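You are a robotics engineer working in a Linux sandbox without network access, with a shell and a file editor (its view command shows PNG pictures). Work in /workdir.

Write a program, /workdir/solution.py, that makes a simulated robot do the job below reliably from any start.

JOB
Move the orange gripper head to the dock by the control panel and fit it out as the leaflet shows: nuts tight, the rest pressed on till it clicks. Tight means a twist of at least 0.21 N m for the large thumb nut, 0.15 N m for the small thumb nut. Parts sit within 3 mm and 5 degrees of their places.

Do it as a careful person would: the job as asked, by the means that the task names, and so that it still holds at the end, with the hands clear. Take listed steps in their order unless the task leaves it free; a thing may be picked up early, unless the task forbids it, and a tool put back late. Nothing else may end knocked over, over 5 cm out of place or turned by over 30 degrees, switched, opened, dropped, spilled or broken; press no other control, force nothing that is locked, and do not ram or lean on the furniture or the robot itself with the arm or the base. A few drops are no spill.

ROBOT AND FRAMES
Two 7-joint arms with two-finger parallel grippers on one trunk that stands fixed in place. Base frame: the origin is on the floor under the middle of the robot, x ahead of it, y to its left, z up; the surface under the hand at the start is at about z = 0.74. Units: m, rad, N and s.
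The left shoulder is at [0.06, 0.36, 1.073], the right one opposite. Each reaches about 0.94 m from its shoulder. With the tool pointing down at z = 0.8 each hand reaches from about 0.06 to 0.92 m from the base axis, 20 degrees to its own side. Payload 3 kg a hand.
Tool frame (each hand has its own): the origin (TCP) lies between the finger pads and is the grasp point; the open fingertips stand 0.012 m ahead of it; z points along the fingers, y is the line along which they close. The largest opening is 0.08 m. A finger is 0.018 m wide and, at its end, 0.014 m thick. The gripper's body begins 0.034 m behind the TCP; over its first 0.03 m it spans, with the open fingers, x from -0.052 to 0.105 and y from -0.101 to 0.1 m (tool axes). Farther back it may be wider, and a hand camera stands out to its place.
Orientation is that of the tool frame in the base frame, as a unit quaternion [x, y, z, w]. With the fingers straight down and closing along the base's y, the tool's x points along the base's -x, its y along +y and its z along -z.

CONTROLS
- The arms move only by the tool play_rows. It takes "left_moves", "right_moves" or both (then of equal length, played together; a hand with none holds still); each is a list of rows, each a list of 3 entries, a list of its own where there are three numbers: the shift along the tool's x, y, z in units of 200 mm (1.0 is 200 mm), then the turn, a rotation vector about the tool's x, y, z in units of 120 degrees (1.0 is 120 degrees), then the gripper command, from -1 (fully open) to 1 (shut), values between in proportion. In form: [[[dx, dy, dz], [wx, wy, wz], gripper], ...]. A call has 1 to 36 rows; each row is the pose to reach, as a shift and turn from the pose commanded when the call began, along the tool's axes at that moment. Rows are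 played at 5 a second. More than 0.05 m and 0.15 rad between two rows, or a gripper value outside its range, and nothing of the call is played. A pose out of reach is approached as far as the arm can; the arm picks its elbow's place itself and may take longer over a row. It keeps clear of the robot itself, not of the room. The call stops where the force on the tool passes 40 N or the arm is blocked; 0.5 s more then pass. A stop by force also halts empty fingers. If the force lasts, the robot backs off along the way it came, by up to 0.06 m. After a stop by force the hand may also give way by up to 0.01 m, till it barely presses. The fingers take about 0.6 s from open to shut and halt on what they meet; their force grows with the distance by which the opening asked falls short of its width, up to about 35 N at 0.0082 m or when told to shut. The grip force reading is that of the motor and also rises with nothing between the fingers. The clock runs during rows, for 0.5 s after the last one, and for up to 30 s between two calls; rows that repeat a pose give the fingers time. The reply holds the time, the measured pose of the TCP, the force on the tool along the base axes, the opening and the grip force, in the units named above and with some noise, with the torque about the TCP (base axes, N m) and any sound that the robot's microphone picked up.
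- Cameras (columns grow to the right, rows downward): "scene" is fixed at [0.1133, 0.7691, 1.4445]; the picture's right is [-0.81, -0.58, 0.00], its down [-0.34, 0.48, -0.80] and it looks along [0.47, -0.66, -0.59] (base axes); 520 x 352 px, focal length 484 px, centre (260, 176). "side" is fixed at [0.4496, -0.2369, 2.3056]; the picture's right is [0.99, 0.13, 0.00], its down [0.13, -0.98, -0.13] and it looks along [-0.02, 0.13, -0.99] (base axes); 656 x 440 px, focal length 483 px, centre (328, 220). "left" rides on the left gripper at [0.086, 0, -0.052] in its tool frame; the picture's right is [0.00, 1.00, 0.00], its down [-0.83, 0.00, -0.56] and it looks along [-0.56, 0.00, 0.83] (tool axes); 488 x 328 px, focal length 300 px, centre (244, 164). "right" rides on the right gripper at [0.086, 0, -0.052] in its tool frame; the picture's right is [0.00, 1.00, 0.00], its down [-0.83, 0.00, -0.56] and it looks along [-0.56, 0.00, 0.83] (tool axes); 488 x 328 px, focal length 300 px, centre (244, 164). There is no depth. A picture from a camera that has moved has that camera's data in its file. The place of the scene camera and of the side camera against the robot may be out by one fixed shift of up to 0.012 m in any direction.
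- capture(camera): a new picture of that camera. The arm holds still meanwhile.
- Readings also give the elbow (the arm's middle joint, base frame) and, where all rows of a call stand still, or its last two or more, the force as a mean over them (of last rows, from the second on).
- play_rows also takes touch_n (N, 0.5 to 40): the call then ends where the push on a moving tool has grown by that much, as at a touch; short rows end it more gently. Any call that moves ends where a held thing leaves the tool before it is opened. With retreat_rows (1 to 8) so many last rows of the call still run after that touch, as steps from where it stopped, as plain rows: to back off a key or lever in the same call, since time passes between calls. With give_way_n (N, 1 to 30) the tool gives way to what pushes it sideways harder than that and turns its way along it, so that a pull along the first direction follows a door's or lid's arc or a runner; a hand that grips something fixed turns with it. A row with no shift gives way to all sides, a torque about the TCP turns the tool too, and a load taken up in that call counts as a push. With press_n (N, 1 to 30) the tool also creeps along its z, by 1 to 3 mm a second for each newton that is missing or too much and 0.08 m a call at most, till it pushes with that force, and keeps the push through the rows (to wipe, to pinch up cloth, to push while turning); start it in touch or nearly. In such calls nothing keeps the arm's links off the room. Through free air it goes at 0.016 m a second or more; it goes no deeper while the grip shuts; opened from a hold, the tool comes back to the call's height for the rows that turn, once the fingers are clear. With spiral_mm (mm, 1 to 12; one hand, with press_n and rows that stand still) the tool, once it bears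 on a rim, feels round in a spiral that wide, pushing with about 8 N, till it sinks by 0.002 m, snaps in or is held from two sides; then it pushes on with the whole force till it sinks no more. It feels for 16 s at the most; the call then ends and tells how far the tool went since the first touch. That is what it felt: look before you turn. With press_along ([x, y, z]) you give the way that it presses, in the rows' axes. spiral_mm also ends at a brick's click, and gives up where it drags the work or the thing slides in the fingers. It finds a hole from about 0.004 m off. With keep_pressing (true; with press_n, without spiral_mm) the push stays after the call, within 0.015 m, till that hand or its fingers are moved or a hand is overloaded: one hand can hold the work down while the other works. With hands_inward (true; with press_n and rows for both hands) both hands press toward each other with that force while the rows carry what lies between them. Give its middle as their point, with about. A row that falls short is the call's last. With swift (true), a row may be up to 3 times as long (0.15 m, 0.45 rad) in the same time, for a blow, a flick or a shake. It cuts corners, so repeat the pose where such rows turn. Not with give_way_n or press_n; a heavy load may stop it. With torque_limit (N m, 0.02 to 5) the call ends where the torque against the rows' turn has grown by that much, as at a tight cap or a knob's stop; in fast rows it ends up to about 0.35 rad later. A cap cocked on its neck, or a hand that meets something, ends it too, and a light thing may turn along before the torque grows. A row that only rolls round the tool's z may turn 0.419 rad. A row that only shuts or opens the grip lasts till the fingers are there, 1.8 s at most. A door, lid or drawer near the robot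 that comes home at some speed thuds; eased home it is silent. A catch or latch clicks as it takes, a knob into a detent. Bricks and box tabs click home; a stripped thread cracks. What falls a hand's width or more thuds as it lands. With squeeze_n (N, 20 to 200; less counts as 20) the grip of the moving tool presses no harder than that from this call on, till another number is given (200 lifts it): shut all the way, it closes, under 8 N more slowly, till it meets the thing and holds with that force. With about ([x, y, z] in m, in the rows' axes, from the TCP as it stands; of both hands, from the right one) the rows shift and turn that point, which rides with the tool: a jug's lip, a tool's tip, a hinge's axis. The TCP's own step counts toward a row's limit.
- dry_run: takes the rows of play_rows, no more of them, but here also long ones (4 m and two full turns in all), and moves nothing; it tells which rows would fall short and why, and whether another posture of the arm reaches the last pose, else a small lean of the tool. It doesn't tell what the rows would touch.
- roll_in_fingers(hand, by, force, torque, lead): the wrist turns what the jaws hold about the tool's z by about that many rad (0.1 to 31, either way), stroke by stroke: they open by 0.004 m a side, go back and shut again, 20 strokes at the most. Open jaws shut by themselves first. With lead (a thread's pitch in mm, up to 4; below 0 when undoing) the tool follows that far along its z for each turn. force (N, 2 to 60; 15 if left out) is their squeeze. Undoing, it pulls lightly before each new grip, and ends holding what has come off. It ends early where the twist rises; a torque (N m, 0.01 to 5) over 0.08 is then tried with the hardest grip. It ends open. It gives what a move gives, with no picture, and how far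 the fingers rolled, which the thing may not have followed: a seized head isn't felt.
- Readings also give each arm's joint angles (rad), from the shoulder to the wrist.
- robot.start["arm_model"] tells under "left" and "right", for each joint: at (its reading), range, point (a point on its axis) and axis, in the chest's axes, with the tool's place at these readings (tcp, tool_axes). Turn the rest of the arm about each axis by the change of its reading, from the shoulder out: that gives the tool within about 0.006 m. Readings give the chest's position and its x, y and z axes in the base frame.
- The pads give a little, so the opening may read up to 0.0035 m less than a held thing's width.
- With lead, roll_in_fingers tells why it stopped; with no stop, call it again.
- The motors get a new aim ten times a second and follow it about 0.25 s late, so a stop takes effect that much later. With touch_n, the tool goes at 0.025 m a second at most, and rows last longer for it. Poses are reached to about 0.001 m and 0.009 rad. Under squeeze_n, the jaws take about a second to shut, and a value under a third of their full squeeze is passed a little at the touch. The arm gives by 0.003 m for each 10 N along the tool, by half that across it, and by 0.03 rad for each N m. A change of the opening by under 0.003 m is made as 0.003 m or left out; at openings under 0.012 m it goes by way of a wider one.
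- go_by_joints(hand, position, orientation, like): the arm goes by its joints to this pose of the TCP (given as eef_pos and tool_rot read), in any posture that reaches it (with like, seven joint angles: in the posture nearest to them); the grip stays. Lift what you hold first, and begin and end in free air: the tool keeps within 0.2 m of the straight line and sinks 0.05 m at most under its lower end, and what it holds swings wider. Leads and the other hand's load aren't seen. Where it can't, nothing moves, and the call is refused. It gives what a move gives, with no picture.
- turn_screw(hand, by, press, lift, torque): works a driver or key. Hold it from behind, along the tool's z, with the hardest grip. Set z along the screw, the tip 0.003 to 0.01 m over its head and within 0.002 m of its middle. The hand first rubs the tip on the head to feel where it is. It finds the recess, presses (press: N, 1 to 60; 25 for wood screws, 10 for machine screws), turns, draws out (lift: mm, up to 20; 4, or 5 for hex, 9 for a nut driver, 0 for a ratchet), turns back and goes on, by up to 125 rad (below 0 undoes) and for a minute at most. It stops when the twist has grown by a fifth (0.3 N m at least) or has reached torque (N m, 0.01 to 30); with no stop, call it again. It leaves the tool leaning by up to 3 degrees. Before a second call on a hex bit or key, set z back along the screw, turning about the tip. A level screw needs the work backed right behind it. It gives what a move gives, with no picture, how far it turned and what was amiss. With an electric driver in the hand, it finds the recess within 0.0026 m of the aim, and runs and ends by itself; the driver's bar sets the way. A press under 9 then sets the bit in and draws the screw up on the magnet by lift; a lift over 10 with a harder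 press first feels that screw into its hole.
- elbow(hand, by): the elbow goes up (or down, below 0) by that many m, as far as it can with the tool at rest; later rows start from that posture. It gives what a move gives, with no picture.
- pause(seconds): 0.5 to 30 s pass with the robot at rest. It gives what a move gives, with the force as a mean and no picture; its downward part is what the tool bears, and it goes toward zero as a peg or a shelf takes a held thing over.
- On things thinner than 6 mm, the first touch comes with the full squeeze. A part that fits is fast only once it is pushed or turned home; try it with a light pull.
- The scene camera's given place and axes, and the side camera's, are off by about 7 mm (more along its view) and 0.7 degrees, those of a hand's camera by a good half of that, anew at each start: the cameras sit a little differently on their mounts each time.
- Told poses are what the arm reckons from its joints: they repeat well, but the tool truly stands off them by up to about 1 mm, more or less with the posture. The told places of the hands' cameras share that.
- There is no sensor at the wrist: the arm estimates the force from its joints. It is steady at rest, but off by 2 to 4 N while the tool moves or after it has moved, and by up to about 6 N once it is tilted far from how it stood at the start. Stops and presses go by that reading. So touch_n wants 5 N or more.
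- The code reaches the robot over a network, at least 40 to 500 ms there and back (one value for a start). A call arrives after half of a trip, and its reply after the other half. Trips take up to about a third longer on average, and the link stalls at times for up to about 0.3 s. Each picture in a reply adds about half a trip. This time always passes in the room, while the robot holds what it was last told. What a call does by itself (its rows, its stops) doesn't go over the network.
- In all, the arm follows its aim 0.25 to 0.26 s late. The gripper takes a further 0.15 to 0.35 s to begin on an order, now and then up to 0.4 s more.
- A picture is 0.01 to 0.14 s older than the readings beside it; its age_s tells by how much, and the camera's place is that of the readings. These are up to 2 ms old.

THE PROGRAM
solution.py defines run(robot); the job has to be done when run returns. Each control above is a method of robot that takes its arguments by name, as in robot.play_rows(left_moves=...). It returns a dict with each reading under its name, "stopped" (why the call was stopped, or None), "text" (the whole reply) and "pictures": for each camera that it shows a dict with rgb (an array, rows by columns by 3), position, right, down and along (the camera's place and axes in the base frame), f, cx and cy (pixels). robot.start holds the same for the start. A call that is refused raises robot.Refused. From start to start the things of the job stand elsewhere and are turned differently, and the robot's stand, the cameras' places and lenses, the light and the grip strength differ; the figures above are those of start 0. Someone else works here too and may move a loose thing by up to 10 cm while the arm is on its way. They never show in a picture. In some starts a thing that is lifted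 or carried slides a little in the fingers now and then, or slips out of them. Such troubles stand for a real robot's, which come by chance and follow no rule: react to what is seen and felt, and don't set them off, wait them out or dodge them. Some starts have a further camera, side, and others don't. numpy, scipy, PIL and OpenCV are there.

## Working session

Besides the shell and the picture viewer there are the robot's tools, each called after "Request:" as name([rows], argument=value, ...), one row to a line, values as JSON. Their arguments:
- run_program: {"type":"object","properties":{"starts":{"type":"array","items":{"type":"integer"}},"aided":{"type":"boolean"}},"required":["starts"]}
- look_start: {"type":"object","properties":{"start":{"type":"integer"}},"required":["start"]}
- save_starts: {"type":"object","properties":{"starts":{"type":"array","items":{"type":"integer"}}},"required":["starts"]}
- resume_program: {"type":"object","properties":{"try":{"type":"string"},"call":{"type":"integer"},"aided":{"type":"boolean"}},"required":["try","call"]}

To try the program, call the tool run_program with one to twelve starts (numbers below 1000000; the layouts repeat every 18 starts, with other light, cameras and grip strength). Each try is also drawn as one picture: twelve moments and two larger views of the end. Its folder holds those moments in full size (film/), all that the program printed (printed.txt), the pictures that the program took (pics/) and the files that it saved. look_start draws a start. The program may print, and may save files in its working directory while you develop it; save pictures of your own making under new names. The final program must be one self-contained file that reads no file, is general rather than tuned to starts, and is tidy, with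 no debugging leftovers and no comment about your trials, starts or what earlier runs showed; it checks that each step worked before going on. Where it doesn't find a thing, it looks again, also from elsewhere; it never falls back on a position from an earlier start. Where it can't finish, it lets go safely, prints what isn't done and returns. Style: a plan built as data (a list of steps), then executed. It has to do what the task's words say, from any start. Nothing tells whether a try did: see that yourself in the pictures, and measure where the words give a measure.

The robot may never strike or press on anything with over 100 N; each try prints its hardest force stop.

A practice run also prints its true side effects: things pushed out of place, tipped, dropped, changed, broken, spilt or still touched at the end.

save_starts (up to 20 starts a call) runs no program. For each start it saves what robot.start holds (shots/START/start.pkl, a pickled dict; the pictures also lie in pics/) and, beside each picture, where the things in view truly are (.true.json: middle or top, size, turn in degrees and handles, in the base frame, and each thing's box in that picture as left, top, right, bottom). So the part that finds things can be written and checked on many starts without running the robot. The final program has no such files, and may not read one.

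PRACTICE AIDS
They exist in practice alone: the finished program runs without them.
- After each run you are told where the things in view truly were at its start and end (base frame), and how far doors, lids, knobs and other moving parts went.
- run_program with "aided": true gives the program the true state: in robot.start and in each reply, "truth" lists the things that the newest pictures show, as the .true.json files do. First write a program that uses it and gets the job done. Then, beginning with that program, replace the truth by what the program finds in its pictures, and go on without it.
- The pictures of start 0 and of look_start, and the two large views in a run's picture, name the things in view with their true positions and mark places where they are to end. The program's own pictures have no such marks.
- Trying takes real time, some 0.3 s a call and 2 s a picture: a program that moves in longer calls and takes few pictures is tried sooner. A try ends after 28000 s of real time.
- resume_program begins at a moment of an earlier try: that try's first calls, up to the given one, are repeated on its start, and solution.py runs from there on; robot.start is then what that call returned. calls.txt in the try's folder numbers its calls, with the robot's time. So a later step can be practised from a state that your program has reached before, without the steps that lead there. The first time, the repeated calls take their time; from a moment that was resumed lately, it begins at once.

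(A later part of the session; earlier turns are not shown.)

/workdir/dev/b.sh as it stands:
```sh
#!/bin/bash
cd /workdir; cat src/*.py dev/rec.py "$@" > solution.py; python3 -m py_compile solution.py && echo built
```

```bash
cd /workdir; cat src/50_job*
```

```text
# ---------------------------------------------------------------- the job

HOVER = 0.09
DOCK_SEARCH = [(0.58, 0.05), (0.7, 0.2), (0.45, 0.2), (0.45, -0.1), (0.7, -0.15), (0.55, 0.45), (0.55, -0.4)]
# Yaw from the arm's bearing, lean, distance, and aim to the side.
CALIBRATION_VIEWS = [(0, 0.6, 0.3, 0), (0, 0.6, 0.3, 0.11), (1.2, 0.3, 0.3, 0), (1.2, 0, 0.34, 0), (0, 0, 0.32, 0),
                     (-1.2, 0, 0.34, 0), (-1.2, 0.45, 0.3, 0)]
# Aim ahead of the dock, distance and lean; then the aims to the side for each arm.
SURVEY_ROWS = [(-0.1, 0.38, 0.5), (0.18, 0.42, 0.15)]
SURVEY_COLUMNS = {"left": (0.08, 0.36), "right": (-0.2, -0.47)}
TRIES, MOVES = 10, 16


class Job:
    def __init__(self, robot):
        self.arms = [Arm(robot, "left"), Arm(robot, "right")]
        self.bench = Bench()
        self.chooser = Chooser(self.bench, self.arms)

    # ------------------------------------------------------------ moving about

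    def fly(self, arm, goal, opening=None):
        """Take the hand to goal over everything on the bench, the other hand making room first."""
        for other in self.arms:
            if other is not arm or (arm.contorted and not arm.load):
                self.park(other)
        self.route(arm, goal, opening or arm.asked_opening)

    def park(self, arm):
        if apart(arm.pose, arm.home) > 0.02:
            self.route(arm, arm.home, arm.asked_opening)
        if arm.contorted or apart(arm.pose, arm.home) > 0.02:
            note("unwind", joints=np.array(arm.joints))  #dev
            arm.unwind()

    def route(self, arm, goal, opening):
        """Go up as far as needed, across with the tool straight unless it is high, and down."""
        cloud = np.vstack([self.bench.known(), self.bench.unknown()])
        boxes = np.vstack([hand_boxes(max(opening, arm.opening))] + ([load_box(arm.load)] if arm.load else []))
        for z in [*np.arange(TABLE, TRAVEL_Z, 0.01), TRAVEL_Z]:
            first, last = (at_height(tool, max(z, tool[2, 3])) for tool in (arm.pose, goal))
            across = [arm.within_reach(straightened(tool)) if tool[2, 3] < TRAVEL_Z + 0.001 and tilt_of(tool) > 0.2
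                      else tool for tool in (first, last)] + [last]
            way = (tool for a, b in zip([first] + across, across) for tool in arm.path(a, b, 0.015))
            if all(lowest(tool, boxes) > 0.02 and clearance(tool, boxes, near_hand(tool, cloud)).min() > 0.015
                   for tool in way):
                break
        up = arm.path(arm.pose, first, 0.02) + [first] if first[2, 3] > arm.pose[2, 3] + 0.001 else []
        down = [last] * 2 + arm.path(last, goal, 0.02) if last[2, 3] > goal[2, 3] + 0.001 else []
        across = [b for a, b in zip([first] + across, across) if b is not a]
        stops = [(tool, arm.asked_opening) for tool in up] + [(tool, opening) for tool in across + down]
        if not arm.follow(stops, 0.025 if arm.load else 0.04):
            raise Trouble("the hand was stopped on its way")
        arm.raise_elbow()

    def approach(self, arm, tool, above, opening=None):
        """Fly to a pose above the one that the tool is to take; remember it if the arm does not get there."""
        self.fly(arm, above, opening)
        if not arm.is_at(above, 0.02):
            self.bench.bumps.append(tool)
            raise Trouble("the hand cannot get there")

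    def view(self, arm, tool):
        self.fly(arm, tool, FULL_OPENING)
        return arm.look()

    # ------------------------------------------------------------ looking about

    def nearest_arm(self, point):
        return min(self.arms, key=lambda arm: abs(length(np.asarray(point)[:2] - arm.shoulder[:2]) - 0.45))

    def get_bearings(self):
        """Find the dock, calibrate both cameras on it and find the parts."""
        shots, dock = [], None
        for spot in DOCK_SEARCH:
            arm = self.nearest_arm(spot)
            shots.append(self.view(arm, arm.aimed_at((*spot, TABLE), 0.42, 0, 0.3)))
            dock = find_dock(shots)
            if dock is not None:
                break
        else:
            raise Trouble("the dock was not found")
        for arm in self.arms:
            shots, dock = self.calibrate(arm, dock)
            shots += self.survey(arm, dock)
            self.bench.fixed = self.bench.fixed or [Part(DOCK, dock), *find_fixtures(shots, dock)]
            self.bench.take_in(shots)

    def calibrate(self, arm, dock):
        for farther in (0, 0.03):
            shots = []
            for yaw, lean, distance, side in CALIBRATION_VIEWS:
                yaw += arm.bearing(dock)
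                aim = apply(level(*dock[:3, 3], yaw), (0, side, 0))
                shots.append(self.view(arm, arm.aimed_at(aim, distance + farther, yaw, lean)))
            frame, share = calibrate(arm, shots, dock)
            note("calibrated", arm=arm.name, mount=arm.mount, dock=frame, share=share)  #dev
            if share > 0.6:
                arm.bench_tones = np.median([shot.bench_tones for shot in shots], 0)
                note("tones", arm=arm.name, tones=arm.bench_tones)  #dev
                return shots, frame
        raise Trouble(f"the {arm.name} camera could not be calibrated")

    def survey(self, arm, middle):
        """Pictures of this arm's half of the bench."""
        x, y = middle[:2, 3]
        return [self.view(arm, arm.aimed_at((x + ahead, y + side, TABLE), distance, 0, lean))
                for i, side in enumerate(SURVEY_COLUMNS[arm.name])
                for ahead, distance, lean in SURVEY_ROWS[::-1 if i % 2 else 1]]

    def views_round(self, point):
        """Wide pictures of a place, from two sides and from above."""
        arm = self.nearest_arm(point)
        return [self.view(arm, arm.aimed_at((*point[:2], TABLE), 0.38, arm.bearing(pose(point)) + yaw, lean))
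                for yaw, lean in ((0.9, 0.1), (-0.9, 0.1), (0, 0.45))]

    def close_views(self, point):
        """Pictures of a place from all round, each from as near as there is room."""
        arm, room = self.nearest_arm(point), Room(self.bench)
        shots = []
        for wrist in (-2.25, -0.75, 0.75, 2.25):
            yaw = arm.bearing(pose(point)) + wrist - arm.side * math.pi / 4
            tools = [arm.aimed_at(point, distance, yaw + turn, lean) for distance in (0.19, 0.24, 0.3, 0.38)
                     for lean in (0, 0.3) for turn in (0, -0.35, 0.35)]
            costs = [room.cost(arm, raised(tool, -0.015), FULL_OPENING, point) + 0.04 * i
                     for i, tool in enumerate(tools)]
            if min(costs) < RISKY:
                shots.append(self.view(arm, tools[np.argmin(costs)]))
        return shots

    def wide_views(self, near):
        """Sets of pictures that range ever farther from a point."""
        yield self.views_round(near)
        for shift in ((0, 0), (0.06, 0.12), (-0.05, -0.12)):
            for arm in sorted(self.arms, key=lambda arm: arm is not self.nearest_arm(near)):
                yield self.survey(arm, level(*shift, 0) @ self.bench.fixed[0].frame)

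    def discounted(self, shots, kind):
        for shot in shots:
            self.bench.carve(shot)
            shot.discount(self.bench.fixed + self.bench.loose, kind.colours[0])
        return shots

    def examine(self, kind, point):
        """Look closely for a part that may lie in any way near a point; tells whether it was found."""
        if kind is HEAD:
            self.bench.take_in(self.views_round(point))
            return bool(Bench.of_kind(HEAD, self.bench.loose))
        part = identify(self.discounted(self.close_views(point), kind), kind, point)
        note("examined", kind=kind.name, near=point, seen=part and part.frame, up=part and part.frame[2, 2], score=part and part.score, state=self)  #dev
        aside = part and length(part.middle - point) > 0.05 and not (part.standing and part.score > 0.75)
        if aside or part and part.score < 0.6:
            again = identify(self.discounted(self.close_views(part.middle), kind), kind, part.middle)
            note("again", kind=kind.name, seen=again and again.frame, up=again and again.frame[2, 2], score=again and again.score)  #dev
            part = again and max(part, again, key=lambda fit: fit.score)
        if part is None or part.score < 0.5:
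            return False
        self.bench.loose.append(part)
        return True

    def locate(self, kind, near):
        """Find a missing part: close to where it should be, or else wherever wider views hint at it."""
        tried = [np.r_[near[:2], TABLE + 0.015]]
        if self.examine(kind, tried[0]):
            return
        for shots in self.wide_views(near):
            for spot in hints(self.discounted(shots, kind), kind)[:5]:
                if min(length(spot - other) for other in tried) > 0.04:
                    tried.append(spot)
                    if self.examine(kind, spot):
                        return
        raise Trouble(f"no {kind.name} was found")

    def loose_parts(self, kind):
        """The parts of this kind on the bench, after looking for all that have gone astray."""
        while self.bench.astray:
            part = self.bench.astray.pop()
            if self.bench.lacks(part.kind):
                self.locate(part.kind, part.middle)
        if not Bench.of_kind(kind, self.bench.loose):
            self.locate(kind, self.bench.fixed[0].middle)
        return Bench.of_kind(kind, self.bench.loose)

    @staticmethod
    def refit(shots, part, shift, turn, covers=()):
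        """The part where its edges are in the pictures, with the share of them found as its score."""
        return Part(part.kind, *fit_pose(shots, part.edges, part.frame, shift, turn, (8, 4, 2, 2), covers))

    def above(self, part):
        """The fixed pieces that may hide some of the part."""
        return [piece for other in self.bench.fixed if other is not part
                for piece in other.pieces if piece[:, 2].mean() > part.middle[2] - 0.002]

    def track(self, shot, part, shift):
        """The resting part, shifted and turned along the bench to where the picture has it."""
        tilt = 0.02 if part.kind is HEAD else FIXED
        yaw = FIXED if part.kind.round and tilt_of(part.frame) < 0.12 else 0.05
        eye = shot.camera[:3, 3]
        before = [piece for other in self.bench.loose if length(other.middle - eye) < length(part.middle - eye)
                  for piece in other.pieces]
        return self.refit([shot], part, (shift, shift, tilt / 10), (tilt, tilt, yaw), before)

    # ------------------------------------------------------------ taking up and putting down

    def lose(self, part, why):
        """Give the part up for lost, to be looked for afresh."""
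        self.bench.forget(part)
        self.bench.astray.append(part)
        raise Trouble(f"the {part.kind.name} {why}")

    def spot(self, shot, part):
        """The loose part as this picture shows it, known by its colours or else by its edges."""
        self.bench.take_in([shot])
        seen = [other for other in Bench.of_kind(part.kind, self.bench.loose)
                if other is not part and apart(other.frame, part.frame) < 0.012]
        note("hover", kind=part.kind.name, was=part.frame, seen=[(p.frame, p.score) for p in seen])  #dev
        part = seen[0] if seen else part
        found = self.track(shot, part, 0.004)
        note("tracked", kind=part.kind.name, seen=found.frame, share=found.score)  #dev
        if found.score < 0.45 and not seen:
            self.lose(part, "is not where it was")
        self.bench.forget(part)
        self.bench.loose.append(found)
        return found

    def grasp_pose(self, arm, part, hold):
        cost, tool = Room(self.bench, part).easiest(arm, part, hold, GRIP_PLAY)
        if cost == math.inf:
            raise Trouble(f"there is no room to grip the {part.kind.name}")
        return tool

    def pick(self, move):
        """Look at the part from above, straddle it, look again, grip it and check the grip."""
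        arm, part, kind = move.arm, move.part, move.part.kind
        back, opening = level(0, 0, -HOVER), min(FULL_OPENING, span(kind, move.hold) + GRIP_PLAY)

        def back_off(why):
            self.bench.bumps.append(tool)
            arm.grip(opening)
            arm.move(tool @ back, 0.02)
            self.lose(part, why)

        tool = self.grasp_pose(arm, part, move.hold)
        self.approach(arm, tool, tool @ back, opening)
        part = self.spot(arm.look(), part)
        tool = self.grasp_pose(arm, part, move.hold)
        if not arm.is_at(tool @ back, 0.02):
            self.approach(arm, tool, tool @ back)
        arm.move(tool @ back)
        arm.move(tool, 0.005, touch_n=7)
        if not arm.is_at(tool, 0.003):
            back_off("could not be got at")
        close = self.track(arm.look(), part, 0.003)
        note("close", kind=kind.name, was=part.frame, seen=close.frame, share=close.score)  #dev
        if close.score < 0.4 or length(close.middle - part.middle) > 0.008:
            back_off("is not between the fingers")
        if not arm.settle(close.frame @ inverse(part.frame) @ tool):
            back_off("could not be got at")
        held = inverse(arm.pose) @ close.frame
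        held[1, 3] -= apply(held, kind.middles[0])[1]
        arm.grip(SHUT)
        note("gripped", kind=kind.name, held=held, opening=arm.opening)  #dev
        if arm.opening < 0.008 or (is_square(kind, move.hold) and abs(arm.opening + 0.001 - kind.width) > 0.003):
            back_off("was not gripped well")
        self.bench.forget(part)
        arm.load, arm.load_width = Part(kind, held), arm.opening

    @staticmethod
    def let_go(arm, play, rise):
        part, width = arm.carried, span(arm.load.kind, arm.load.frame)
        arm.load = None
        arm.grip(min(FULL_OPENING, width + play))
        arm.move(arm.pose @ level(0, 0, -rise), 0.02)
        return part

    @staticmethod
    def measure_load(arm, shot):
        """Bring the load's place in the fingers up to date, as it may have slid down; tells whether it was seen.

        Before a thing of its own colour it is measured by any edges.
        """
        load = arm.carried
        if not arm.holding:
            raise Trouble(f"the {load.kind.name} has left the fingers")
        spread = (0.0007, 0.0007, 0.003), (0.01, 0.01, FIXED) if load.kind.round else (0.03, 0.03, 0.02)
        for edges in (load.edges, [replace(edge, tint=ANY) for edge in load.edges]):
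            fits = [Part(load.kind, *fit_pose([shot], edges, raised(load.frame, -slide), *spread, (8, 4, 2, 2)))
                    for slide in (0, 0.004, 0.008)]
            seen = max(fits, key=lambda fit: fit.score - 10 * length(fit.middle - load.middle))
            note("in hand", kind=load.kind.name, change=seen.middle - load.middle, share=seen.score, held=arm.load.frame, seen=seen.frame)  #dev
            if seen.score > 0.5:
                arm.load = Part(load.kind, inverse(arm.pose) @ seen.frame)
                return True
        return False

    def bring_over(self, arm, target, height):
        """Carry the load over the target, so high that the camera sees it; gives the spin chosen for it."""
        room = Room(self.bench)
        cost, tool = room.easiest(arm, target, arm.load.frame, RELEASE_PLAY)
        if cost == math.inf:
            raise Trouble(f"there is no room to put the {target.kind.name} down")
        over = raised(tool, height)
        while screened(over, apply(over, arm.load.frame[:3, 3]), room.known):
            over = raised(over, 0.01)
        self.approach(arm, tool, over)
        return inverse(target.frame) @ tool @ arm.load.frame

    def put_down(self, arm, target):
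        """Set the load on the bench; unless it then stands as planned, it has to be looked at."""
        spin = self.bring_over(arm, target, 0.045)
        seen = self.measure_load(arm, arm.look())
        tool = target.frame @ spin @ inverse(arm.load.frame)
        arm.move(raised(tool, 0.04))
        for touch in (6, 10):
            if not arm.is_at(tool, 0.004):
                arm.move(raised(tool, -0.0005), 0.005, touch_n=touch)
        note("put", kind=target.kind.name, tool=tool, at=arm.pose, joints=np.array(arm.joints))  #dev
        sure = seen and arm.holding and target.standing and tilt_of(tool) < 0.75 and arm.is_at(tool, 0.002)
        part = self.let_go(arm, GRIP_PLAY, 0.07)
        if sure:
            self.bench.loose.append(Part(part.kind, level(*part.middle[:2], TABLE, yaw_of(target.frame))))
        else:
            self.bench.astray.append(part)

    def drag_out(self, drag):
        """Set a fingertip on the part and draw it along, after which it has to be looked at."""
        arm, part = drag.arm, drag.part
        self.approach(arm, drag.tool, raised(drag.tool, 0.03), FULL_OPENING)
        arm.move(raised(drag.tool, -0.004), 0.004, touch_n=6)
        note("touched", tool=drag.tool, at=arm.pose)  #dev
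        if arm.is_at(drag.tool, 0.013):
            arm.drag(drag.shift)
            self.bench.aims.append(part.middle + drag.shift)
        else:
            self.bench.bumps.append(drag.tool)
        note("dragged", at=arm.pose)  #dev
        arm.move(raised(arm.pose, 0.03), 0.01)
        self.bench.forget(part)
        self.bench.astray.append(part)

    # ------------------------------------------------------------ fitting parts

    def fit_on(self, arm, step, seat):
        """Bring the load onto its seat, make it fast, let go and check it."""
        lead_in = step.lead_in / 1000
        spin = self.bring_over(arm, seat, lead_in + 0.008)
        shot = arm.look()
        if not self.measure_load(arm, shot):
            raise Trouble(f"the {step.kind.name} does not sit in the fingers as it should")
        if seat.base.kind is not DOCK:
            turn = (0.002, 0.002, 0.03 if seat.base.kind is FINGER else 0.005)
            covers = self.above(seat.base) + arm.carried.pieces
            base = self.refit([shot], seat.base, (0.001, 0.001, 0.0003), turn, covers)
            note("base", kind=base.kind.name, was=seat.base.frame, seen=base.frame, share=base.score)  #dev
            if base.score > 0.5:
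                seat = replace(seat, base=base)
        tool = seat.frame @ spin @ inverse(arm.load.frame)
        if not arm.settle(raised(tool, lead_in + 0.003)):
            self.bench.bumps.append(tool)
            raise Trouble(f"the {step.kind.name} cannot be held over its seat")
        arm.heard = ""
        arm.move(raised(tool, -0.001), 0.004, touch_n=7)
        note("lowered", kind=step.kind.name, tool=tool, at=arm.pose, seat=seat.frame)  #dev
        getattr(self, step.means)(arm, seat.frame[2, 3], *step.settings)
        self.let_go(arm, RELEASE_PLAY, 0.1 if step.kind is HEAD else 0.06)
        self.check_seated(arm, Part(step.kind, seat.frame))

    def seen_in_place(self, shots, part):
        """The part as the pictures show it, if they show it where it should be, or else None."""
        turn = (0.005, 0.005, FIXED if part.kind.round else 0.04)
        seen = self.refit(shots, part, (0.002, 0.002, 0.0005), turn, self.above(part))
        note("seated", kind=part.kind.name, was=part.frame, seen=seen.frame, share=seen.score)  #dev
        return seen if seen.score > 0.35 and length(seen.middle - part.middle) < 0.004 else None

    def check_seated(self, arm, part):
        """See the part on its seat, from above or else from all round, and count it as fixed."""
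        seen = self.seen_in_place([arm.look()], part) or self.seen_in_place(self.close_views(part.middle), part)
        if seen is None:
            self.lose(part, "is not seen on its seat")
        frame = level(*seen.frame[:2, 3], part.frame[2, 3], yaw_of(seen.frame))
        self.bench.fixed.append(part if part.kind.round else Part(part.kind, frame))

    def sink(self, arm, z, force):
        """Feel for the hole unless the load is down at z already, and check that it gets there."""
        if arm.holding and arm.carried.frame[2, 3] > z + 0.001:
            arm.feel_in(force)
            note("pressed", z=z, at=arm.carried.frame, heard=arm.heard)  #dev
        if arm.carried.frame[2, 3] > z + 0.002:
            self.measure_load(arm, arm.look())
        if arm.carried.frame[2, 3] > z + 0.002 or not arm.holding:
            raise Trouble(f"the {arm.load.kind.name} does not go on")

    def lay_on(self, arm, z):
        self.sink(arm, z, 12)

    def press_on(self, arm, z):
        """Feel for the pin, press the load right home and check that it has clicked."""
        for force in (26, 30):
            if arm.holding:
                arm.feel_in(force)
                note("pressed", z=z, at=arm.carried.frame, heard=arm.heard)  #dev
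            if arm.holding:
                arm.press(30)
                note("pressed", z=z, at=arm.carried.frame, heard=arm.heard)  #dev
            if arm.holding and "snap" in arm.heard and arm.carried.frame[2, 3] < z + 0.002:
                return
        raise Trouble(f"the {arm.load.kind.name} did not click")

    def screw_on(self, arm, z, thread):
        """Set the nut on its thread, run it down in light strokes and tighten it."""
        self.sink(arm, z + thread.length, 8)
        width = arm.load.kind.width
        wide = width + 0.009
        seated = tool_at(*arm.carried.middle[:2], z + arm.load.kind.grip_point[2], yaw_of(arm.pose))
        low, high = Room(self.bench).sweep(arm, seated, wide)
        note("sweep", low=low, high=high)  #dev
        if high - low < 0.3:
            raise Trouble("there is no room to turn the nut")
        arm.grip(wide)
        arm.move(raised(seated, thread.length) @ level(0, 0, 0, high))
        rise = thread.pitch * (high - low) / (2 * math.pi)
        turns = np.linspace(0, low - high, math.ceil((high - low) / 0.41) + 1)
        stroke = [(level(0, 0, 0, turn), wide) for turn in (*turns, turns[-1])]
        stroke += [(level(0, 0, rise * (1 - turn / turns[-1]), turn), width - 0.0045) for turn in turns[::-1]]
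        for _ in range(int((thread.length - 0.0005) / rise)):
            if arm.rows(stroke)["stopped"]:
                break
        note("stroked", at=arm.pose, seated=seated)  #dev
        begin, proofs = seated @ level(0, 0, 0, low), 0
        for count in range(math.ceil(thread.length / rise)):
            arm.grip(wide)
            arm.move(begin)
            if proofs or arm.roll(high - low, thread) or count * (high - low) > 5:
                note("rolled", count=count, at=arm.pose)  #dev
                arm.grip(wide)
                arm.move(begin)
                proofs += self.tighten(arm, high - low) > thread.torque
            if proofs == 2:
                return
        arm.grip(wide)
        raise Trouble("the nut does not get tight")

    @staticmethod
    def tighten(arm, sweep):
        """Turn on in small steps with the hardest grip, till the fingers slide; gives the twist reached."""
        def twists(count, step, opening):
            return [arm.rows([(level(0, 0, 0, step), opening)])[arm.name + "_torque"][2] for _ in range(count)]

        idle = twists(6, 0.03, arm.asked_opening)
        arm.grip(SHUT)
        readings = twists(min(12, int((sweep - 0.18) / 0.045)), 0.045, SHUT)
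        note("twists", idle=np.array(idle), readings=np.array(readings))  #dev
        return np.convolve(readings, np.ones(4) / 4, "valid").max() - np.mean(idle[3:])

    # ------------------------------------------------------------ carrying out the plan

    def clear_dock(self):
        """Move parts away that would be hard to get at later."""
        for kind in SMALL_KINDS:
            for part in self.loose_parts(kind):
                move = (part in self.bench.loose and self.chooser.hemmed_in(part)
                        and self.chooser.way_round([part], RISKY))
                if move:
                    note("relay", kind=move.part.kind.name, arm=move.arm.name, cost=move.cost, to=move.target.frame, state=self)  #dev
                    self.pick(move)
                    self.put_down(move.arm, move.target)

    def choose(self, kind, seats):
        """The next move towards the seats; a risky one or a drag only if a closer look shows no better way."""
        move = self.chooser.next_move(self.loose_parts(kind), seats, RISKY)
        if move is None:
            note("doubt", kind=kind.name)  #dev
            self.bench.take_in(self.views_round(self.loose_parts(kind)[0].middle))
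            parts = self.loose_parts(kind)
            drags = (drag for part in parts for drag in self.chooser.drags(part))
            move = (self.chooser.next_move(parts, seats, RISKY) or self.chooser.next_move(parts, seats, 2 * RISKY)
                    or min(drags, key=lambda drag: drag.cost, default=None)
                    or self.chooser.next_move(parts, seats, math.inf))
        if move is None:
            raise Trouble(f"the {kind.name} is out of reach")
        return move

    def carry_out(self, step):
        for _ in range(MOVES):
            seats = [seat for seat in step.seats_on(self.bench.fixed) if not self.bench.filled(seat)]
            if not seats:
                return
            move = self.choose(step.kind, seats)
            if isinstance(move, Drag):
                note("drag", kind=move.part.kind.name, arm=move.arm.name, cost=move.cost, at=move.part.frame, tool=move.tool, shift=move.shift, state=self)  #dev
                self.drag_out(move)
                continue
            note("move" if move.target in seats else "relay", kind=move.part.kind.name, arm=move.arm.name, cost=move.cost, at=move.part.frame, to=move.target.frame, state=self)  #dev
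            self.pick(move)
            if move.target in seats:
                self.fit_on(move.arm, step, move.target)
            else:
                self.put_down(move.arm, move.target)
        raise Trouble(f"the {step.kind.name} cannot be brought to its seat")

    def free_hands(self):
        """After trouble, put down what is still held and note what has been dropped."""
        for arm in self.arms:
            if arm.load and arm.holding:
                arm.move(raised(arm.pose, 0.035), 0.01)
            if arm.load and arm.holding:
                if arm.contorted:
                    self.park(arm)
                held = [Move(0, arm, arm.carried, arm.load.frame)]
                move = self.chooser.relay(held) or self.chooser.righting(held) or self.chooser.rescue(held)
                if move is None:
                    raise Trouble(f"there is no place for the {arm.load.kind.name}")
                self.put_down(arm, move.target)
            elif arm.load:
                self.bench.astray.append(arm.carried)
                arm.load = None
                arm.move(raised(arm.pose, 0.035), 0.01)

    def persist(self, action, *arguments):
        """Try an action till it works; whatever went wrong, the hands are freed first."""
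        for _ in range(TRIES):
            try:
                self.free_hands()
                return action(*arguments)
            except Exception as error:
                note("trouble", what=str(error) if isinstance(error, Trouble) else __import__("traceback").format_exc())  #dev
                last = error
        raise Trouble(last)

    def inspect(self):
        """Look the finished head over from well above it, and tell of any part that has not stayed on."""
        shots = self.views_round(self.bench.fixed[0].middle)
        for part in self.bench.fixed:
            if part.kind in SMALL_KINDS and not any(self.seen_in_place([shot], part) for shot in shots):
                print(f"Not done: a {part.kind.name} is no longer seen on its seat.")

    def give_up(self):
        """Put down what is held and take the hands away."""
        with suppress(Trouble):
            self.persist(self.free_hands)
        for arm in self.arms:
            with suppress(Trouble):
                self.park(arm)


def run(robot):
    robot = dev_begin(robot)  #dev
    job = Job(robot)
    steps = list(PLAN)
    try:
        if not dev_resume(job):  #dev
            job.persist(job.get_bearings)  #dedent
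            job.persist(job.clear_dock)  #dedent
        while steps:
            job.persist(job.carry_out, steps[0])
            steps.pop(0)
        job.persist(job.inspect)
    except Trouble as trouble:
        print(f"Stopped: {trouble}. Not done: {', '.join(step.kind.name for step in steps) or 'the last look'}.")
        job.give_up()
    note("end")  #dev
```

```bash
cd /workdir; cat src/47_choose.py; cat src/10_arm.py | sed -n 1,199p
```

```text
# ---------------------------------------------------------------- choosing arms and grips

GRIP_PLAY, RELEASE_PLAY = 0.016, 0.010
RISKY = 8


@dataclass(eq=False)
class Move:
    """A way to take a part to a target (a seat or a place on the bench); hold is its pose in the tool frame."""
    cost: float
    arm: Arm
    part: Part
    hold: np.ndarray
    target: object = None


@dataclass(eq=False)
class Drag:
    """A way to draw a part along by a shift, with a fingertip that the tool's pose sets on it."""
    cost: float
    arm: Arm
    part: Part
    tool: np.ndarray
    shift: np.ndarray = None


def fingertip_poses(part):
    """Tool poses that set one finger of the open hand on top of the part."""
    kind, poses = part.kind, []
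    for along in np.ptp(kind.pieces[0][:, 2]) * np.array([0, -0.3, 0.3]):
        x, y, z = apply(part.frame, kind.middles[0] + (0, 0, along))
        z = min(z + kind.width / 2 / max(0.01, math.sin(tilt_of(part.frame))), part.pieces[0][:, 2].max())
        poses += [tool_at(x, y, z, yaw, lean) @ level(0.007 * np.sign(lean), aside, -0.012)
                  for yaw in np.arange(0, 2 * math.pi, math.pi / 12) for lean in (0, -0.25, -0.45, 0.3, 0.6)
                  for aside in (-0.047, 0.047)]
    return poses


def holds_about(kind, point, leans, asides=(0,), depths=(0,)):
    """Holds, each with a cost: the tool leans about a point of the part, which lies aside of the TCP and beyond it."""
    return [(150 * abs(aside) + 50 * depth,
             inverse(level(*point, yaw) @ DOWN @ pose(rotvec=(0, lean, 0)) @ level(aside, 0, -depth)))
            for yaw in ((0, math.pi) if kind.symmetry == 1 else (0,))
            for lean in leans for aside in asides for depth in depths]


def plain_holds(part):
    return holds_about(part.kind, part.kind.grip_point, [0])


def leaning_holds(part):
    return [hold for lean in (0, -0.18, -0.35, -0.47, 0.25, 0.5, 0.7)
            for hold in holds_about(part.kind, part.kind.grip_point, [lean], (0, -0.004, 0.004), [0.004 * abs(lean)])]


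def all_round_holds(part):
    """Holds from every side on which the part itself leaves room for the hand."""
    kind = part.kind
    body = np.vstack([tops(Part(kind, np.eye(4))) * (1, 1, share) for share in (0, 0.5, 1)])
    holds = holds_about(kind, kind.middles[0], np.arange(-31, 32) / 10, (0, -0.004, 0.004), (0.003, 0.006, 0.009))
    return [(cost, hold) for cost, hold in holds
            if clearance(inverse(hold), hand_boxes(kind.width + 0.004), body).min() > 0.001]


def rough_holds(part):
    """Holds from above in any direction; the part turns as the fingers close."""
    x, y, z = apply(part.frame, part.kind.middles[0])
    holds = [inverse(tool_at(x, y, z + depth, yaw, lean)) @ part.frame for depth in (0.003, 0.006, 0.009)
             for yaw in np.arange(0, 2 * math.pi, math.pi / 12) for lean in (0, -0.3, 0.4)]
    return [(100 * (span(part.kind, hold) - part.kind.width), hold) for hold in holds
            if span(part.kind, hold) < FULL_OPENING - 0.008]


def is_square(kind, hold):
    """Whether the pads lie flat on the sides that the part is meant to be held by."""
    return abs(hold[1, 2]) < 0.1 if kind.round else abs(hold[1, 1]) > 0.99


def span(kind, hold):
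    """How far the fingers must be open to go over the part."""
    if is_square(kind, hold):
        return kind.width
    return 2 * abs(apply(hold, kind.points)[:, 1]).max()


def centred(part):
    """The part's pose over the point of the bench under its middle."""
    return level(*-part.middle[:2], -TABLE) @ part.frame


def releases(kind, hold):
    """The best ways to let go of a part held so: nearly upright, and on its side. Each is a cost and a pose."""
    upright, lying = [], []
    for lean in np.arange(-12, 24) / 20:
        tool = tool_at(0, 0, TABLE, 0, lean)
        tool = raised(tool, TABLE - Part(kind, tool @ hold).bottom)
        fall = max(0.0, 0.0025 - lowest(tool, hand_boxes(span(kind, hold) + GRIP_PLAY)))
        frame = centred(Part(kind, raised(tool @ hold, fall)))
        tilt, cost = math.acos(np.clip(frame[2, 2], -1, 1)), 500 * fall + 3 * abs(lean)
        if fall < 0.007 and tilt < kind.safe_tilt:
            upright.append((cost + 6 * tilt / kind.safe_tilt, frame))
        elif fall < 0.007 and abs(tilt - math.pi / 2) < 0.7:
            lying.append((cost + 15 + 12 * abs(tilt - math.pi / 2), frame))
    return [min(options, key=lambda option: option[0]) for options in (upright, lying) if options]


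class Room:
    """Rates tool poses by how easily an arm gets there among the things on the bench."""

    def __init__(self, bench, without=None, extra=()):
        self.known = np.vstack([bench.known(without), *map(tops, extra)])
        self.unknown, self.bumps = bench.unknown(), bench.bumps

    def cost(self, arm, tool, opening, watched):
        """RISKY or more where the hand may meet something; it should also see the watched point."""
        boxes = hand_boxes(opening)
        strain = arm.strain(tool) if lowest(tool, boxes) > 0.0015 else math.inf
        if strain > 3 * RISKY:
            return math.inf

        def gaps_to(cloud):
            return np.r_[clearance(tool, boxes, cloud), arm.wrist_gap(tool, cloud) if tilt_of(tool) > 0.1 else 1]

        known = near_hand(tool, self.known)
        gaps = gaps_to(known) - 0.0005
        if gaps.min() < -0.0025:
            return math.inf
        doubtful = gaps_to(near_hand(tool, self.unknown)) + 0.005
        crowding = np.sum(np.maximum(0, 1 - np.minimum(gaps, doubtful) / 0.015) ** 2)
        bumped = sum(apart(tool, bump) < 0.012 and length(rotvec_of(inverse(bump) @ tool)) < 0.4 for bump in self.bumps)
        risks = int(gaps.min() < 0) + int(doubtful.min() < 0) + bumped
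        return strain + crowding + 1.5 * screened(tool, watched, known) + RISKY * risks

    def easiest(self, arm, thing, hold, play):
        """The least cost of having the part, held so, where the thing is, and the tool's pose for it."""
        opening, middle = min(FULL_OPENING, span(thing.kind, hold) + play), Part(thing.kind, thing.frame).middle
        tools = [thing.frame @ spin @ inverse(hold) for spin in thing.kind.spins]
        return min(((self.cost(arm, tool, opening, middle), tool) for tool in tools), key=lambda pair: pair[0])

    def sweep(self, arm, tool, opening):
        """The lowest and highest turn about the tool's axis between which the hand is free."""
        boxes, known = hand_boxes(opening), near_hand(tool, self.known)

        def limit(way):
            for turn in way * np.arange(0.03, 2.6, 0.03):
                turned_tool = tool @ level(0, 0, 0, turn)
                if abs(arm.wrist(tool) - turn) > WRIST_RANGE or clearance(turned_tool, boxes, known).min() < 0.003:
                    break
            return turn - way * 0.03

        low, high = limit(-1), limit(1)
        excess = max(0.0, high - low - 2.5) / (high - low + 1e-9)
        return low * (1 - excess), high * (1 - excess)


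class Chooser:
    """Chooses which arm takes which part where, and how it holds it."""

    def __init__(self, bench, arms):
        self.bench, self.arms = bench, arms

    def picks(self, parts, holds, limit=math.inf, extra=()):
        """The ways to take up one of the parts that cost less than the limit, the easiest first."""
        moves = [Move(cost + room.easiest(arm, part, hold, GRIP_PLAY)[0], arm, part, hold)
                 for part in parts for room in [Room(self.bench, part, extra)]
                 for cost, hold in holds(part) for arm in self.arms]
        return sorted((move for move in moves if move.cost < limit), key=lambda move: move.cost)

    @staticmethod
    def best(picks, targets, room):
        """The easiest of the picks that goes on to one of the targets, or None."""
        moves = [replace(pick, target=target,
                         cost=pick.cost + room.easiest(pick.arm, target, pick.hold, RELEASE_PLAY)[0])
                 for pick in picks for target in targets]
        return min((move for move in moves if move.cost < math.inf), key=lambda move: move.cost, default=None)

    def next_move(self, parts, seats, limit):
        """A move straight to a seat, or else one that makes way for that, or None."""
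        upright = [part for part in parts if part.upright or part.kind is HEAD]
        fallen = [part for part in parts if part not in upright]
        return (self.best(self.picks(upright, plain_holds, limit), seats, Room(self.bench))
                or self.righting(self.picks(fallen, all_round_holds, limit + 3))
                or self.rescue(self.picks(fallen, rough_holds, limit + 3))
                or self.way_round(parts, limit))

    def relay(self, picks):
        """A move to a stand on the bare bench from which the part can go straight to a seat, or None."""
        if not picks:
            return None
        kind, finished = picks[0].part.kind, assembled(self.bench.fixed[0])
        room, later = Room(self.bench), Room(self.bench, extra=finished)
        seats = [seat for seat in Bench.of_kind(kind, finished) if not self.bench.filled(seat)]
        onward = [(arm, hold) for arm in self.arms for _, hold in plain_holds(picks[0].part)
                  if any(room.easiest(arm, seat, hold, RELEASE_PLAY)[0] < math.inf for seat in seats)]
        for group in ([pick for pick in picks if pick.cost < picks[0].cost + 1], picks):
            for stand in self.stands(kind, picks[0].part.middle):
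                if any(later.easiest(arm, stand, hold, GRIP_PLAY)[0] < 1.5 for arm, hold in onward):
                    move = self.best(group, [stand], room)
                    if move and move.cost < group[-1].cost + RISKY:
                        return move
        return None

    def righting(self, picks):
        """A move that stands a fallen part up, or else lays it so that the next move can, or None."""
        options = [(pick.cost + cost, pick, rest) for pick in picks
                   for cost, rest in releases(pick.part.kind, pick.hold)]
        tried = set()
        for cost, pick, rest in sorted(options, key=lambda option: option[0]):
            sort = (pick.arm, round(4 * (rest @ inverse(pick.hold))[2, 0]), rest[2, 2] > 0.5)
            target = None if sort in tried else self.landing(pick, rest)
            tried.add(sort)
            if target:
                return replace(pick, cost=cost, target=target)
        return None

    def rescue(self, picks):
        """A move that takes a part to a roomy place as it lies, or None."""
        for pick in picks[:3]:
            target = self.landing(pick, raised(centred(pick.part), TABLE + 0.001 - pick.part.bottom))
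            if target:
                return replace(pick, target=target)
        return None

    def landing(self, pick, rest):
        """A roomy place to let go of the part in this pose, best with its top away from the arm, or None."""
        arm, kind, room = pick.arm, pick.part.kind, Room(self.bench, pick.part)
        turns = [level(0, 0, 0, yaw) @ rest for yaw in np.arange(0, 2 * math.pi, math.pi / 9)]
        opening = min(FULL_OPENING, span(kind, pick.hold) + GRIP_PLAY)

        def cost(target):
            backward = 1 - math.cos(math.atan2(target.frame[1, 2], target.frame[0, 2]) - arm.bearing(target.frame))
            return (room.cost(arm, target.frame @ inverse(pick.hold), opening, target.middle)
                    + 0.7 * backward * (rest[2, 2] < 0.5))

        cells, spots, ratings = self.rated_spots(pick.part.middle, 0.04 if kind.round else 0.06)
        ratings += 30 * np.maximum(0, 0.09 - self.bench.spacing()[tuple(cells.T)])
        for spot in spots[np.argsort(ratings)]:
            target = min((Part(kind, level(*spot, TABLE) @ turn) for turn in turns), key=cost)
            if cost(target) < 3 * tilt_of(rest @ inverse(pick.hold)) + 3:
                return target
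        return None

    def rated_spots(self, near, least):
        """The cells with so much bare bench round them, their places, and how handy and near these are."""
        cells = 2 * np.argwhere(self.bench.spacing()[::2, ::2] > least)
        spots = CORNER + COARSE * cells
        stretches = np.max([np.linalg.norm(spots - arm.shoulder[:2], axis=1) for arm in self.arms], 0)
        return cells, spots, 4 * np.maximum(stretches, 0.68) + np.linalg.norm(spots - near[:2], axis=1)

    def stands(self, kind, near):
        """Where a part could stand on the bare bench: the roomy, handy and near places first."""
        spacing = self.bench.spacing()
        cells, spots, ratings = self.rated_spots(near, 0.02)
        options = []
        for yaw in [0] if kind.round else np.arange(0, 2 * math.pi, math.pi / 6):
            footprint = np.round(tops(Part(kind, level(0, 0, 0, yaw)))[:, :2] / COARSE).astype(int)
            under = np.clip(cells[:, None] + np.unique(footprint, axis=0), 0, np.array(spacing.shape) - 1)
            gaps = spacing[under[..., 0], under[..., 1]].min(1)
            options += [(rating + 10 * max(0, 0.05 - gap), *spot, yaw)
                        for rating, gap, spot in zip(ratings, gaps, spots) if gap > 0.015]
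        return (Part(kind, level(x, y, TABLE, yaw)) for _, x, y, yaw in sorted(options))

    def way_round(self, parts, limit):
        """A move that brings one of the parts to a better place, or else takes a neighbour out of its way."""
        def gap(other):
            return min(apart(other.frame, part.frame) for part in parts)

        neighbours = sorted((other for other in self.bench.loose if 0 < gap(other) < 0.1), key=gap)
        groups = [[part for part in group if part.upright] for group in [parts] + [[other] for other in neighbours]]
        return next(filter(None, (self.relay(self.picks(group, leaning_holds, limit)) for group in groups)), None)

    def drags(self, part):
        """The ways to draw a part that cannot be gripped towards the open bench, where nothing blocks it."""
        room, spots = Room(self.bench, part), self.rated_spots(part.middle, 0.05)[1]
        walls, plan = KDTree(room.known[room.known[:, 2] > part.bottom + 0.003, :2]), tops(part)[:, :2]
        starts = sorted((Drag(room.cost(arm, tool, FULL_OPENING, part.middle), arm, part, tool)
                         for tool in fingertip_poses(part) for arm in self.arms), key=lambda drag: drag.cost)
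        for shift in ring(30, 0, count=16):
            aim = part.middle + shift
            blocked = np.mean([walls.query(plan + share * shift[:2])[0] < 0.003 for share in (0.3, 0.6, 1)])
            repeats = sum(length(aim - other) < 0.02 for other in self.bench.aims)
            toll = 100 * np.linalg.norm(spots - aim[:2], axis=1).min(initial=1) + 30 * blocked + 3 * repeats
            for drag in starts[:60]:
                cost = max(drag.cost, room.cost(drag.arm, raised(pose(shift) @ drag.tool, -0.004), FULL_OPENING, aim))
                if cost < RISKY:
                    yield replace(drag, cost=0.5 * cost + toll, shift=shift)

    def hemmed_in(self, part):
        """Whether the part will be hard to get at once the steps up to its own are done."""
        finished = assembled(self.bench.fixed[0])
        before = finished[:max(i for i, other in enumerate(finished) if other.kind is part.kind)]
        now, later = (min((pick.cost for pick in self.picks([part], leaning_holds, extra=extra)), default=math.inf)
                      for extra in ((), before))
        return later > now + 1.5


# ---------------------------------------------------------------- arms

CAMERA_LEAN = 0.5975
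CAMERA_ON_TOOL = pose((0.0865, 0.0, -0.0526), (0, -CAMERA_LEAN, 0)) @ level(0, 0, 0, math.pi / 2)
UPPER_ARM, FOREARM, FOREARM_KINK, HAND_LENGTH = 0.326, 0.393, 0.21, 0.207
WRIST_OFFSET, WRIST_RADIUS = 0.088, 0.062
FULL_OPENING = 0.08
SHUT = 0.0
REACH = 0.7
WRIST_RANGE = 2.65
TRAVEL_Z = 0.95
EASY_JOINTS = [-0.44, -0.68, 0.0, 2.75, 0.0, 1.06, -0.44]


class Arm:
    """One arm with its gripper and its camera."""

    def __init__(self, robot, name):
        self.robot, self.name = robot, name
        self.side = 1 if name == "left" else -1
        self.shoulder = np.array([0.06, 0.36 * self.side, 1.073])
        self.home = tool_at(0.36, 0.5 * self.side, 1.05)
        self.asked_opening = FULL_OPENING
        self.mount = np.eye(4)
        self.bench_tones = None
        self.load, self.load_width = None, 0.0
        self.heard = ""
        self.note(robot.start)

    def note(self, reply):
        self.pose = pose(reply[self.name + "_eef_pos"],
                         Rotation.from_quat(reply[self.name + "_tool_rot"]).as_rotvec())
        self.opening = reply[self.name + "_opening"]
        self.joints = reply[self.name + "_joint angles"]
        self.heard += str(reply.get("heard", ""))
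        self.leant = "leant on" in reply.get("text", "")
        return reply

    @property
    def carried(self):
        """The load in the base frame; self.load has it in the tool frame."""
        return Part(self.load.kind, self.pose @ self.load.frame)

    @property
    def holding(self):
        return self.load is not None and abs(self.opening - self.load_width) < 0.003

    @property
    def contorted(self):
        return abs(self.joints[2]) > 1.2 or abs(self.joints[4]) > 2.2 or self.joints[5] < -0.3

    def is_at(self, tool, within):
        error = inverse(tool) @ self.pose
        return length(error[:3, 3]) < within and length(rotvec_of(error)) < 0.05

    def reach(self, tool):
        """The line from the shoulder to the end of the forearm, for this pose."""
        line = apply(tool, (0, 0, -HAND_LENGTH)) - self.shoulder
        outward = line - (line @ tool[:3, 2]) * tool[:3, 2]
        return line - WRIST_OFFSET * outward / length(outward)

    def within_reach(self, tool, spare=0.0):
        line = self.reach(tool)
        return pose(-max(0.0, length(line) - REACH + spare) * line * (1, 1, 0) / length(line[:2])) @ tool

    def bearing(self, frame):
        x, y, _ = frame[:3, 3] - self.shoulder
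        return math.atan2(y, x)

    def wrist(self, tool):
        """How far this pose turns the wrist from the middle of its range."""
        return wrap(yaw_of(tool) - self.bearing(tool) + self.side * math.pi / 4)

    def forearm(self, tool):
        """The forearm's frame for this pose, with the elbow up: x points to the wrist and z upwards."""
        x, y, z = self.reach(tool)
        span = length((x, y, z))
        corner = math.acos(np.clip((span ** 2 + FOREARM ** 2 - UPPER_ARM ** 2) / (2 * span * FOREARM), -1, 1))
        slope = corner + FOREARM_KINK - math.asin(z / span)
        return level(0, 0, 0, math.atan2(y, x)) @ pose(rotvec=(0, slope, 0))

    def wrist_gap(self, tool, cloud):
        """The least gap between the points and the wrist, a drum that lies square to the forearm and the tool."""
        axis = np.cross(tool[:3, 2], self.forearm(tool)[:3, 0])
        axis /= length(axis) + 1e-9
        offsets = cloud - apply(tool, (0, 0, -HAND_LENGTH)) - WRIST_OFFSET * np.cross(tool[:3, 2], axis)
        offsets -= np.clip(offsets @ axis, -0.07, 0.07)[:, None] * axis
        return np.linalg.norm(offsets, axis=1).min(initial=1.0) - WRIST_RADIUS

    def strain(self, tool):
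        """How awkward this pose is for the arm; the tool had best bend down from the forearm, in its plane."""
        stretch, wrist = length(self.reach(tool)), self.wrist(tool)
        if stretch > REACH or abs(wrist) > WRIST_RANGE:
            return math.inf
        forearm = self.forearm(tool)
        _, aside, up = tool[:3, 2] @ forearm[:3, :3]
        if tilt_of(tool) > 0.1:
            x, y, _ = forearm[:3, 0] @ tool[:3, :3]
            wrist += wrap(math.atan2(-y, -x) + self.side * math.pi / 4 - wrist)
        excesses = np.array([stretch - 0.625, abs(wrist) - WRIST_RANGE, up, abs(aside) - 0.5])
        return 0.03 * wrist ** 2 + 3 * tilt_of(tool) + np.maximum(0, excesses) @ (20, 40, 30, 30)

    def raise_elbow(self):
        """Bring the elbow back up if it has drifted to one side."""
        if abs(self.joints[2]) > 0.4:
            with suppress(self.robot.Refused):
                self.note(self.robot.elbow(hand=self.name, by=0.3))

    def unwind(self):
        """Take up an easy posture again, at the home pose."""
        with suppress(self.robot.Refused):
            self.note(self.robot.go_by_joints(hand=self.name, position=self.home[:3, 3].tolist(), like=EASY_JOINTS,
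                                              orientation=Rotation.from_matrix(self.home[:3, :3]).as_quat().tolist()))

    def rows(self, steps, **options):
        """Play steps, each a pose relative to the commanded one and an opening."""
        rows = [[(step[:3, 3] / 0.2).tolist(), (rotvec_of(step) / math.radians(120)).tolist(),
                 1 - 2 * float(opening) / FULL_OPENING] for step, opening in steps]
        self.asked_opening = steps[-1][1]
        return self.note(self.robot.play_rows(**{self.name + "_moves": rows}, **options))

    def path(self, start, goal, stride):
        """Poses on the straight line to goal, the wrist turning the way that its range allows."""
        shift = goal[:3, 3] - start[:3, 3]
        swing = (self.wrist(goal) + self.bearing(goal)) - (self.wrist(start) + self.bearing(start))
        if abs(wrap(swing)) < 0.5:
            swing = wrap(swing)
        rest = rotvec_of(inverse(level(0, 0, 0, swing) @ start) @ goal)
        count = max(1, math.ceil(length(shift) / stride), math.ceil((abs(swing) + length(rest)) / 0.135))
        poses = []
        for part in np.arange(1, count + 1) / count:
            frame = level(0, 0, 0, swing * part) @ start @ pose(rotvec=rest * part)
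            frame[:3, 3] = start[:3, 3] + shift * part
            poses.append(frame)
        return poses

    def follow(self, stops, stride=0.04, **options):
        """Move through stops, each a pose and an opening; tells whether nothing stopped the hand."""
        steps, last = [], self.pose
        for frame, opening in stops:
            steps += [(between, opening) for between in self.path(last, frame, stride)]
            last = frame
        while steps:
            back = inverse(self.pose)
            turns = [length(rotvec_of(back @ frame)) for frame, _ in steps[:36]]
            count = next((i for i, turn in enumerate(turns) if turn > 2.8), len(turns))
            if self.rows([(back @ frame, opening) for frame, opening in steps[:count]], **options)["stopped"]:
                return False
            steps = steps[count:]
            if steps:
                steps[:1] = [(between, steps[0][1]) for between in self.path(self.pose, steps[0][0], 0.048)]
        return True

    def move(self, goal, stride=0.04, **options):
        return self.follow([(goal, self.asked_opening)], stride, **options)

    def settle(self, goal, within=0.0004):
        """Move to goal and take out what the arm falls short by; tells whether it got there freely."""
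        for _ in range(4):
            if not self.move(goal, 0.012) or self.leant:
                return False
            error = inverse(goal) @ self.pose
            if length(error[:2, 3]) < within and abs(error[2, 3]) < 0.0015 and length(rotvec_of(error)) < 0.008:
                break
        return length(error[:3, 3]) < 0.002 and length(rotvec_of(error)) < 0.02

    def grip(self, opening):
        self.rows([(np.eye(4), opening)])

    def feel_in(self, force):
        """Push down, feeling round for the hole."""
        self.rows([(np.eye(4), self.asked_opening)] * 2, press_n=force, spiral_mm=4)

    def press(self, force):
        self.rows([(np.eye(4), self.asked_opening)] * 12, press_n=force)

    def drag(self, shift):
        """Move by a shift along the base's axes, pressing lightly down."""
        axes = self.pose[:3, :3]
        steps = [(pose(part * shift @ axes), self.asked_opening) for part in np.linspace(-0.2, 1, 24).clip(0)]
        self.rows(steps, press_n=6, press_along=(-axes[2]).tolist())

    def roll(self, angle, thread):
        """One stroke in the fingers; tells whether the twist rose."""
        reply = self.note(self.robot.roll_in_fingers(hand=self.name, by=angle, force=15, torque=1.3 * thread.torque,
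                                                     lead=1000 * thread.pitch))
        self.asked_opening = self.opening
        return "twist" in (reply["stopped"] or "")

    def aimed_at(self, point, distance, yaw, lean):
        """The tool pose whose camera has the point in its middle, pulled within reach."""
        tool = tool_at(0, 0, 0, yaw, lean)
        tool[:3, 3] = np.asarray(point) - apply(tool @ CAMERA_ON_TOOL, (0, 0, distance))
        return self.within_reach(tool, 0.04)

    def look(self):
        return Shot(self.robot.capture(camera=self.name)["pictures"][self.name], self)
```

```bash
cd /workdir; bash dev/b.sh tmp/state.py; cat dev/rec.py; cat dev/state.py
```

```text
built


import pickle as _pk, base64 as _b64, zlib as _zl
_R=None; STATE=None
class Recorder:
    def __init__(s, robot):
        s._r=robot; s.start=robot.start; s.Refused=robot.Refused; s.n=0; s.t=robot.start['t']; s.f=open('log.pkl','wb'); s.txt=open('notes.txt','w')
        _pk.dump(('start',{},robot.start),s.f)
    def __getattr__(s,name):
        fn=getattr(s._r,name)
        def call(**kw):
            try: r=fn(**kw)
            except s.Refused as e:
                note('refused',name=name,why=str(e)[:200]); raise
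            s.n+=1; _pk.dump((name,kw,r),s.f); s.f.flush()
            if 't' in r: s.t=r['t']
            if r.get('stopped') or r.get('heard'): s.txt.write(f"    {s.n} {name}: {str(r.get('stopped'))[:110]} | {r.get('heard','')}\n")
            return r
        return call
def dev_begin(robot):
    global _R
    _R=Recorder(robot); return _R
def _short(v):
    if isinstance(v,np.ndarray) and v.shape==(4,4): return f"[{v[0,3]*1e3:.1f} {v[1,3]*1e3:.1f} {v[2,3]*1e3:.1f} y{math.degrees(yaw_of(v)):.1f} t{math.degrees(tilt_of(v)):.1f}]"
    if isinstance(v,np.ndarray): return str(v.round(4).tolist())
    if isinstance(v,float): return f"{v:.3f}"
    if isinstance(v,(list,tuple)): return '('+' '.join(map(_short,v))+')'
    return str(v)
def note(tag,state=None,**kw):
    if _R is None: return
    if state is not None:
        P=lambda ps:[(p.kind.name,p.frame,p.score) for p in ps]
        st=dict(arms=[(a.mount,a.bench_tones,a.asked_opening,a.load and P([a.load])[0]) for a in state.arms],fixed=P(state.bench.fixed),loose=P(state.bench.loose),free=np.packbits(state.bench.free),bare=state.bench.bare)
        _pk.dump(('state',{'call':_R.n},st),_R.f)
    _pk.dump(('note',dict(kw,tag=tag,call=_R.n),None),_R.f); _R.f.flush()
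    _R.txt.write(f"{_R.n} t={_R.t:.0f} {tag}: "+' '.join(f'{k}={_short(v)}' for k,v in kw.items())+'\n'); _R.txt.flush()
    if tag in('trouble','refused','end'): print(_R.n,f't={_R.t:.0f}',tag,*kw.values())
def dev_load(job,st):
    K={k.name:k for k in SMALL_KINDS+(HEAD,DOCK)+tuple(p.kind for p in FIXTURES)}; P=lambda ps:[Part(K[n],f,s) for n,f,s in ps]
    for a,(m,t,o,l) in zip(job.arms,st['arms']): a.mount,a.bench_tones,a.asked_opening,a.load=m,t,o,l and P([l])[0]
    b=job.bench; b.fixed,b.loose=P(st['fixed']),P(st['loose']); b.bare=st['bare']; b.free=np.unpackbits(st['free'])[:b.free.size].reshape(b.free.shape)>0
def dev_resume(job):
    if STATE is None: return False
    dev_load(job,_pk.loads(_zl.decompress(_b64.b64decode(STATE)))); return True
"""state.py RUN START CALL -> tmp/state.py, to be appended to the build"""
exec(open('/workdir/dev/off.py').read())
import base64,zlib
log=readlog(rundir(int(sys.argv[1]),int(sys.argv[2])))
st=[r for n,k,r in log if n=='state' and k['call']==int(sys.argv[3])][-1]
open('/workdir/tmp/state.py','w').write('\nSTATE=%r\n'%base64.b64encode(zlib.compress(pickle.dumps(st))).decode())
```

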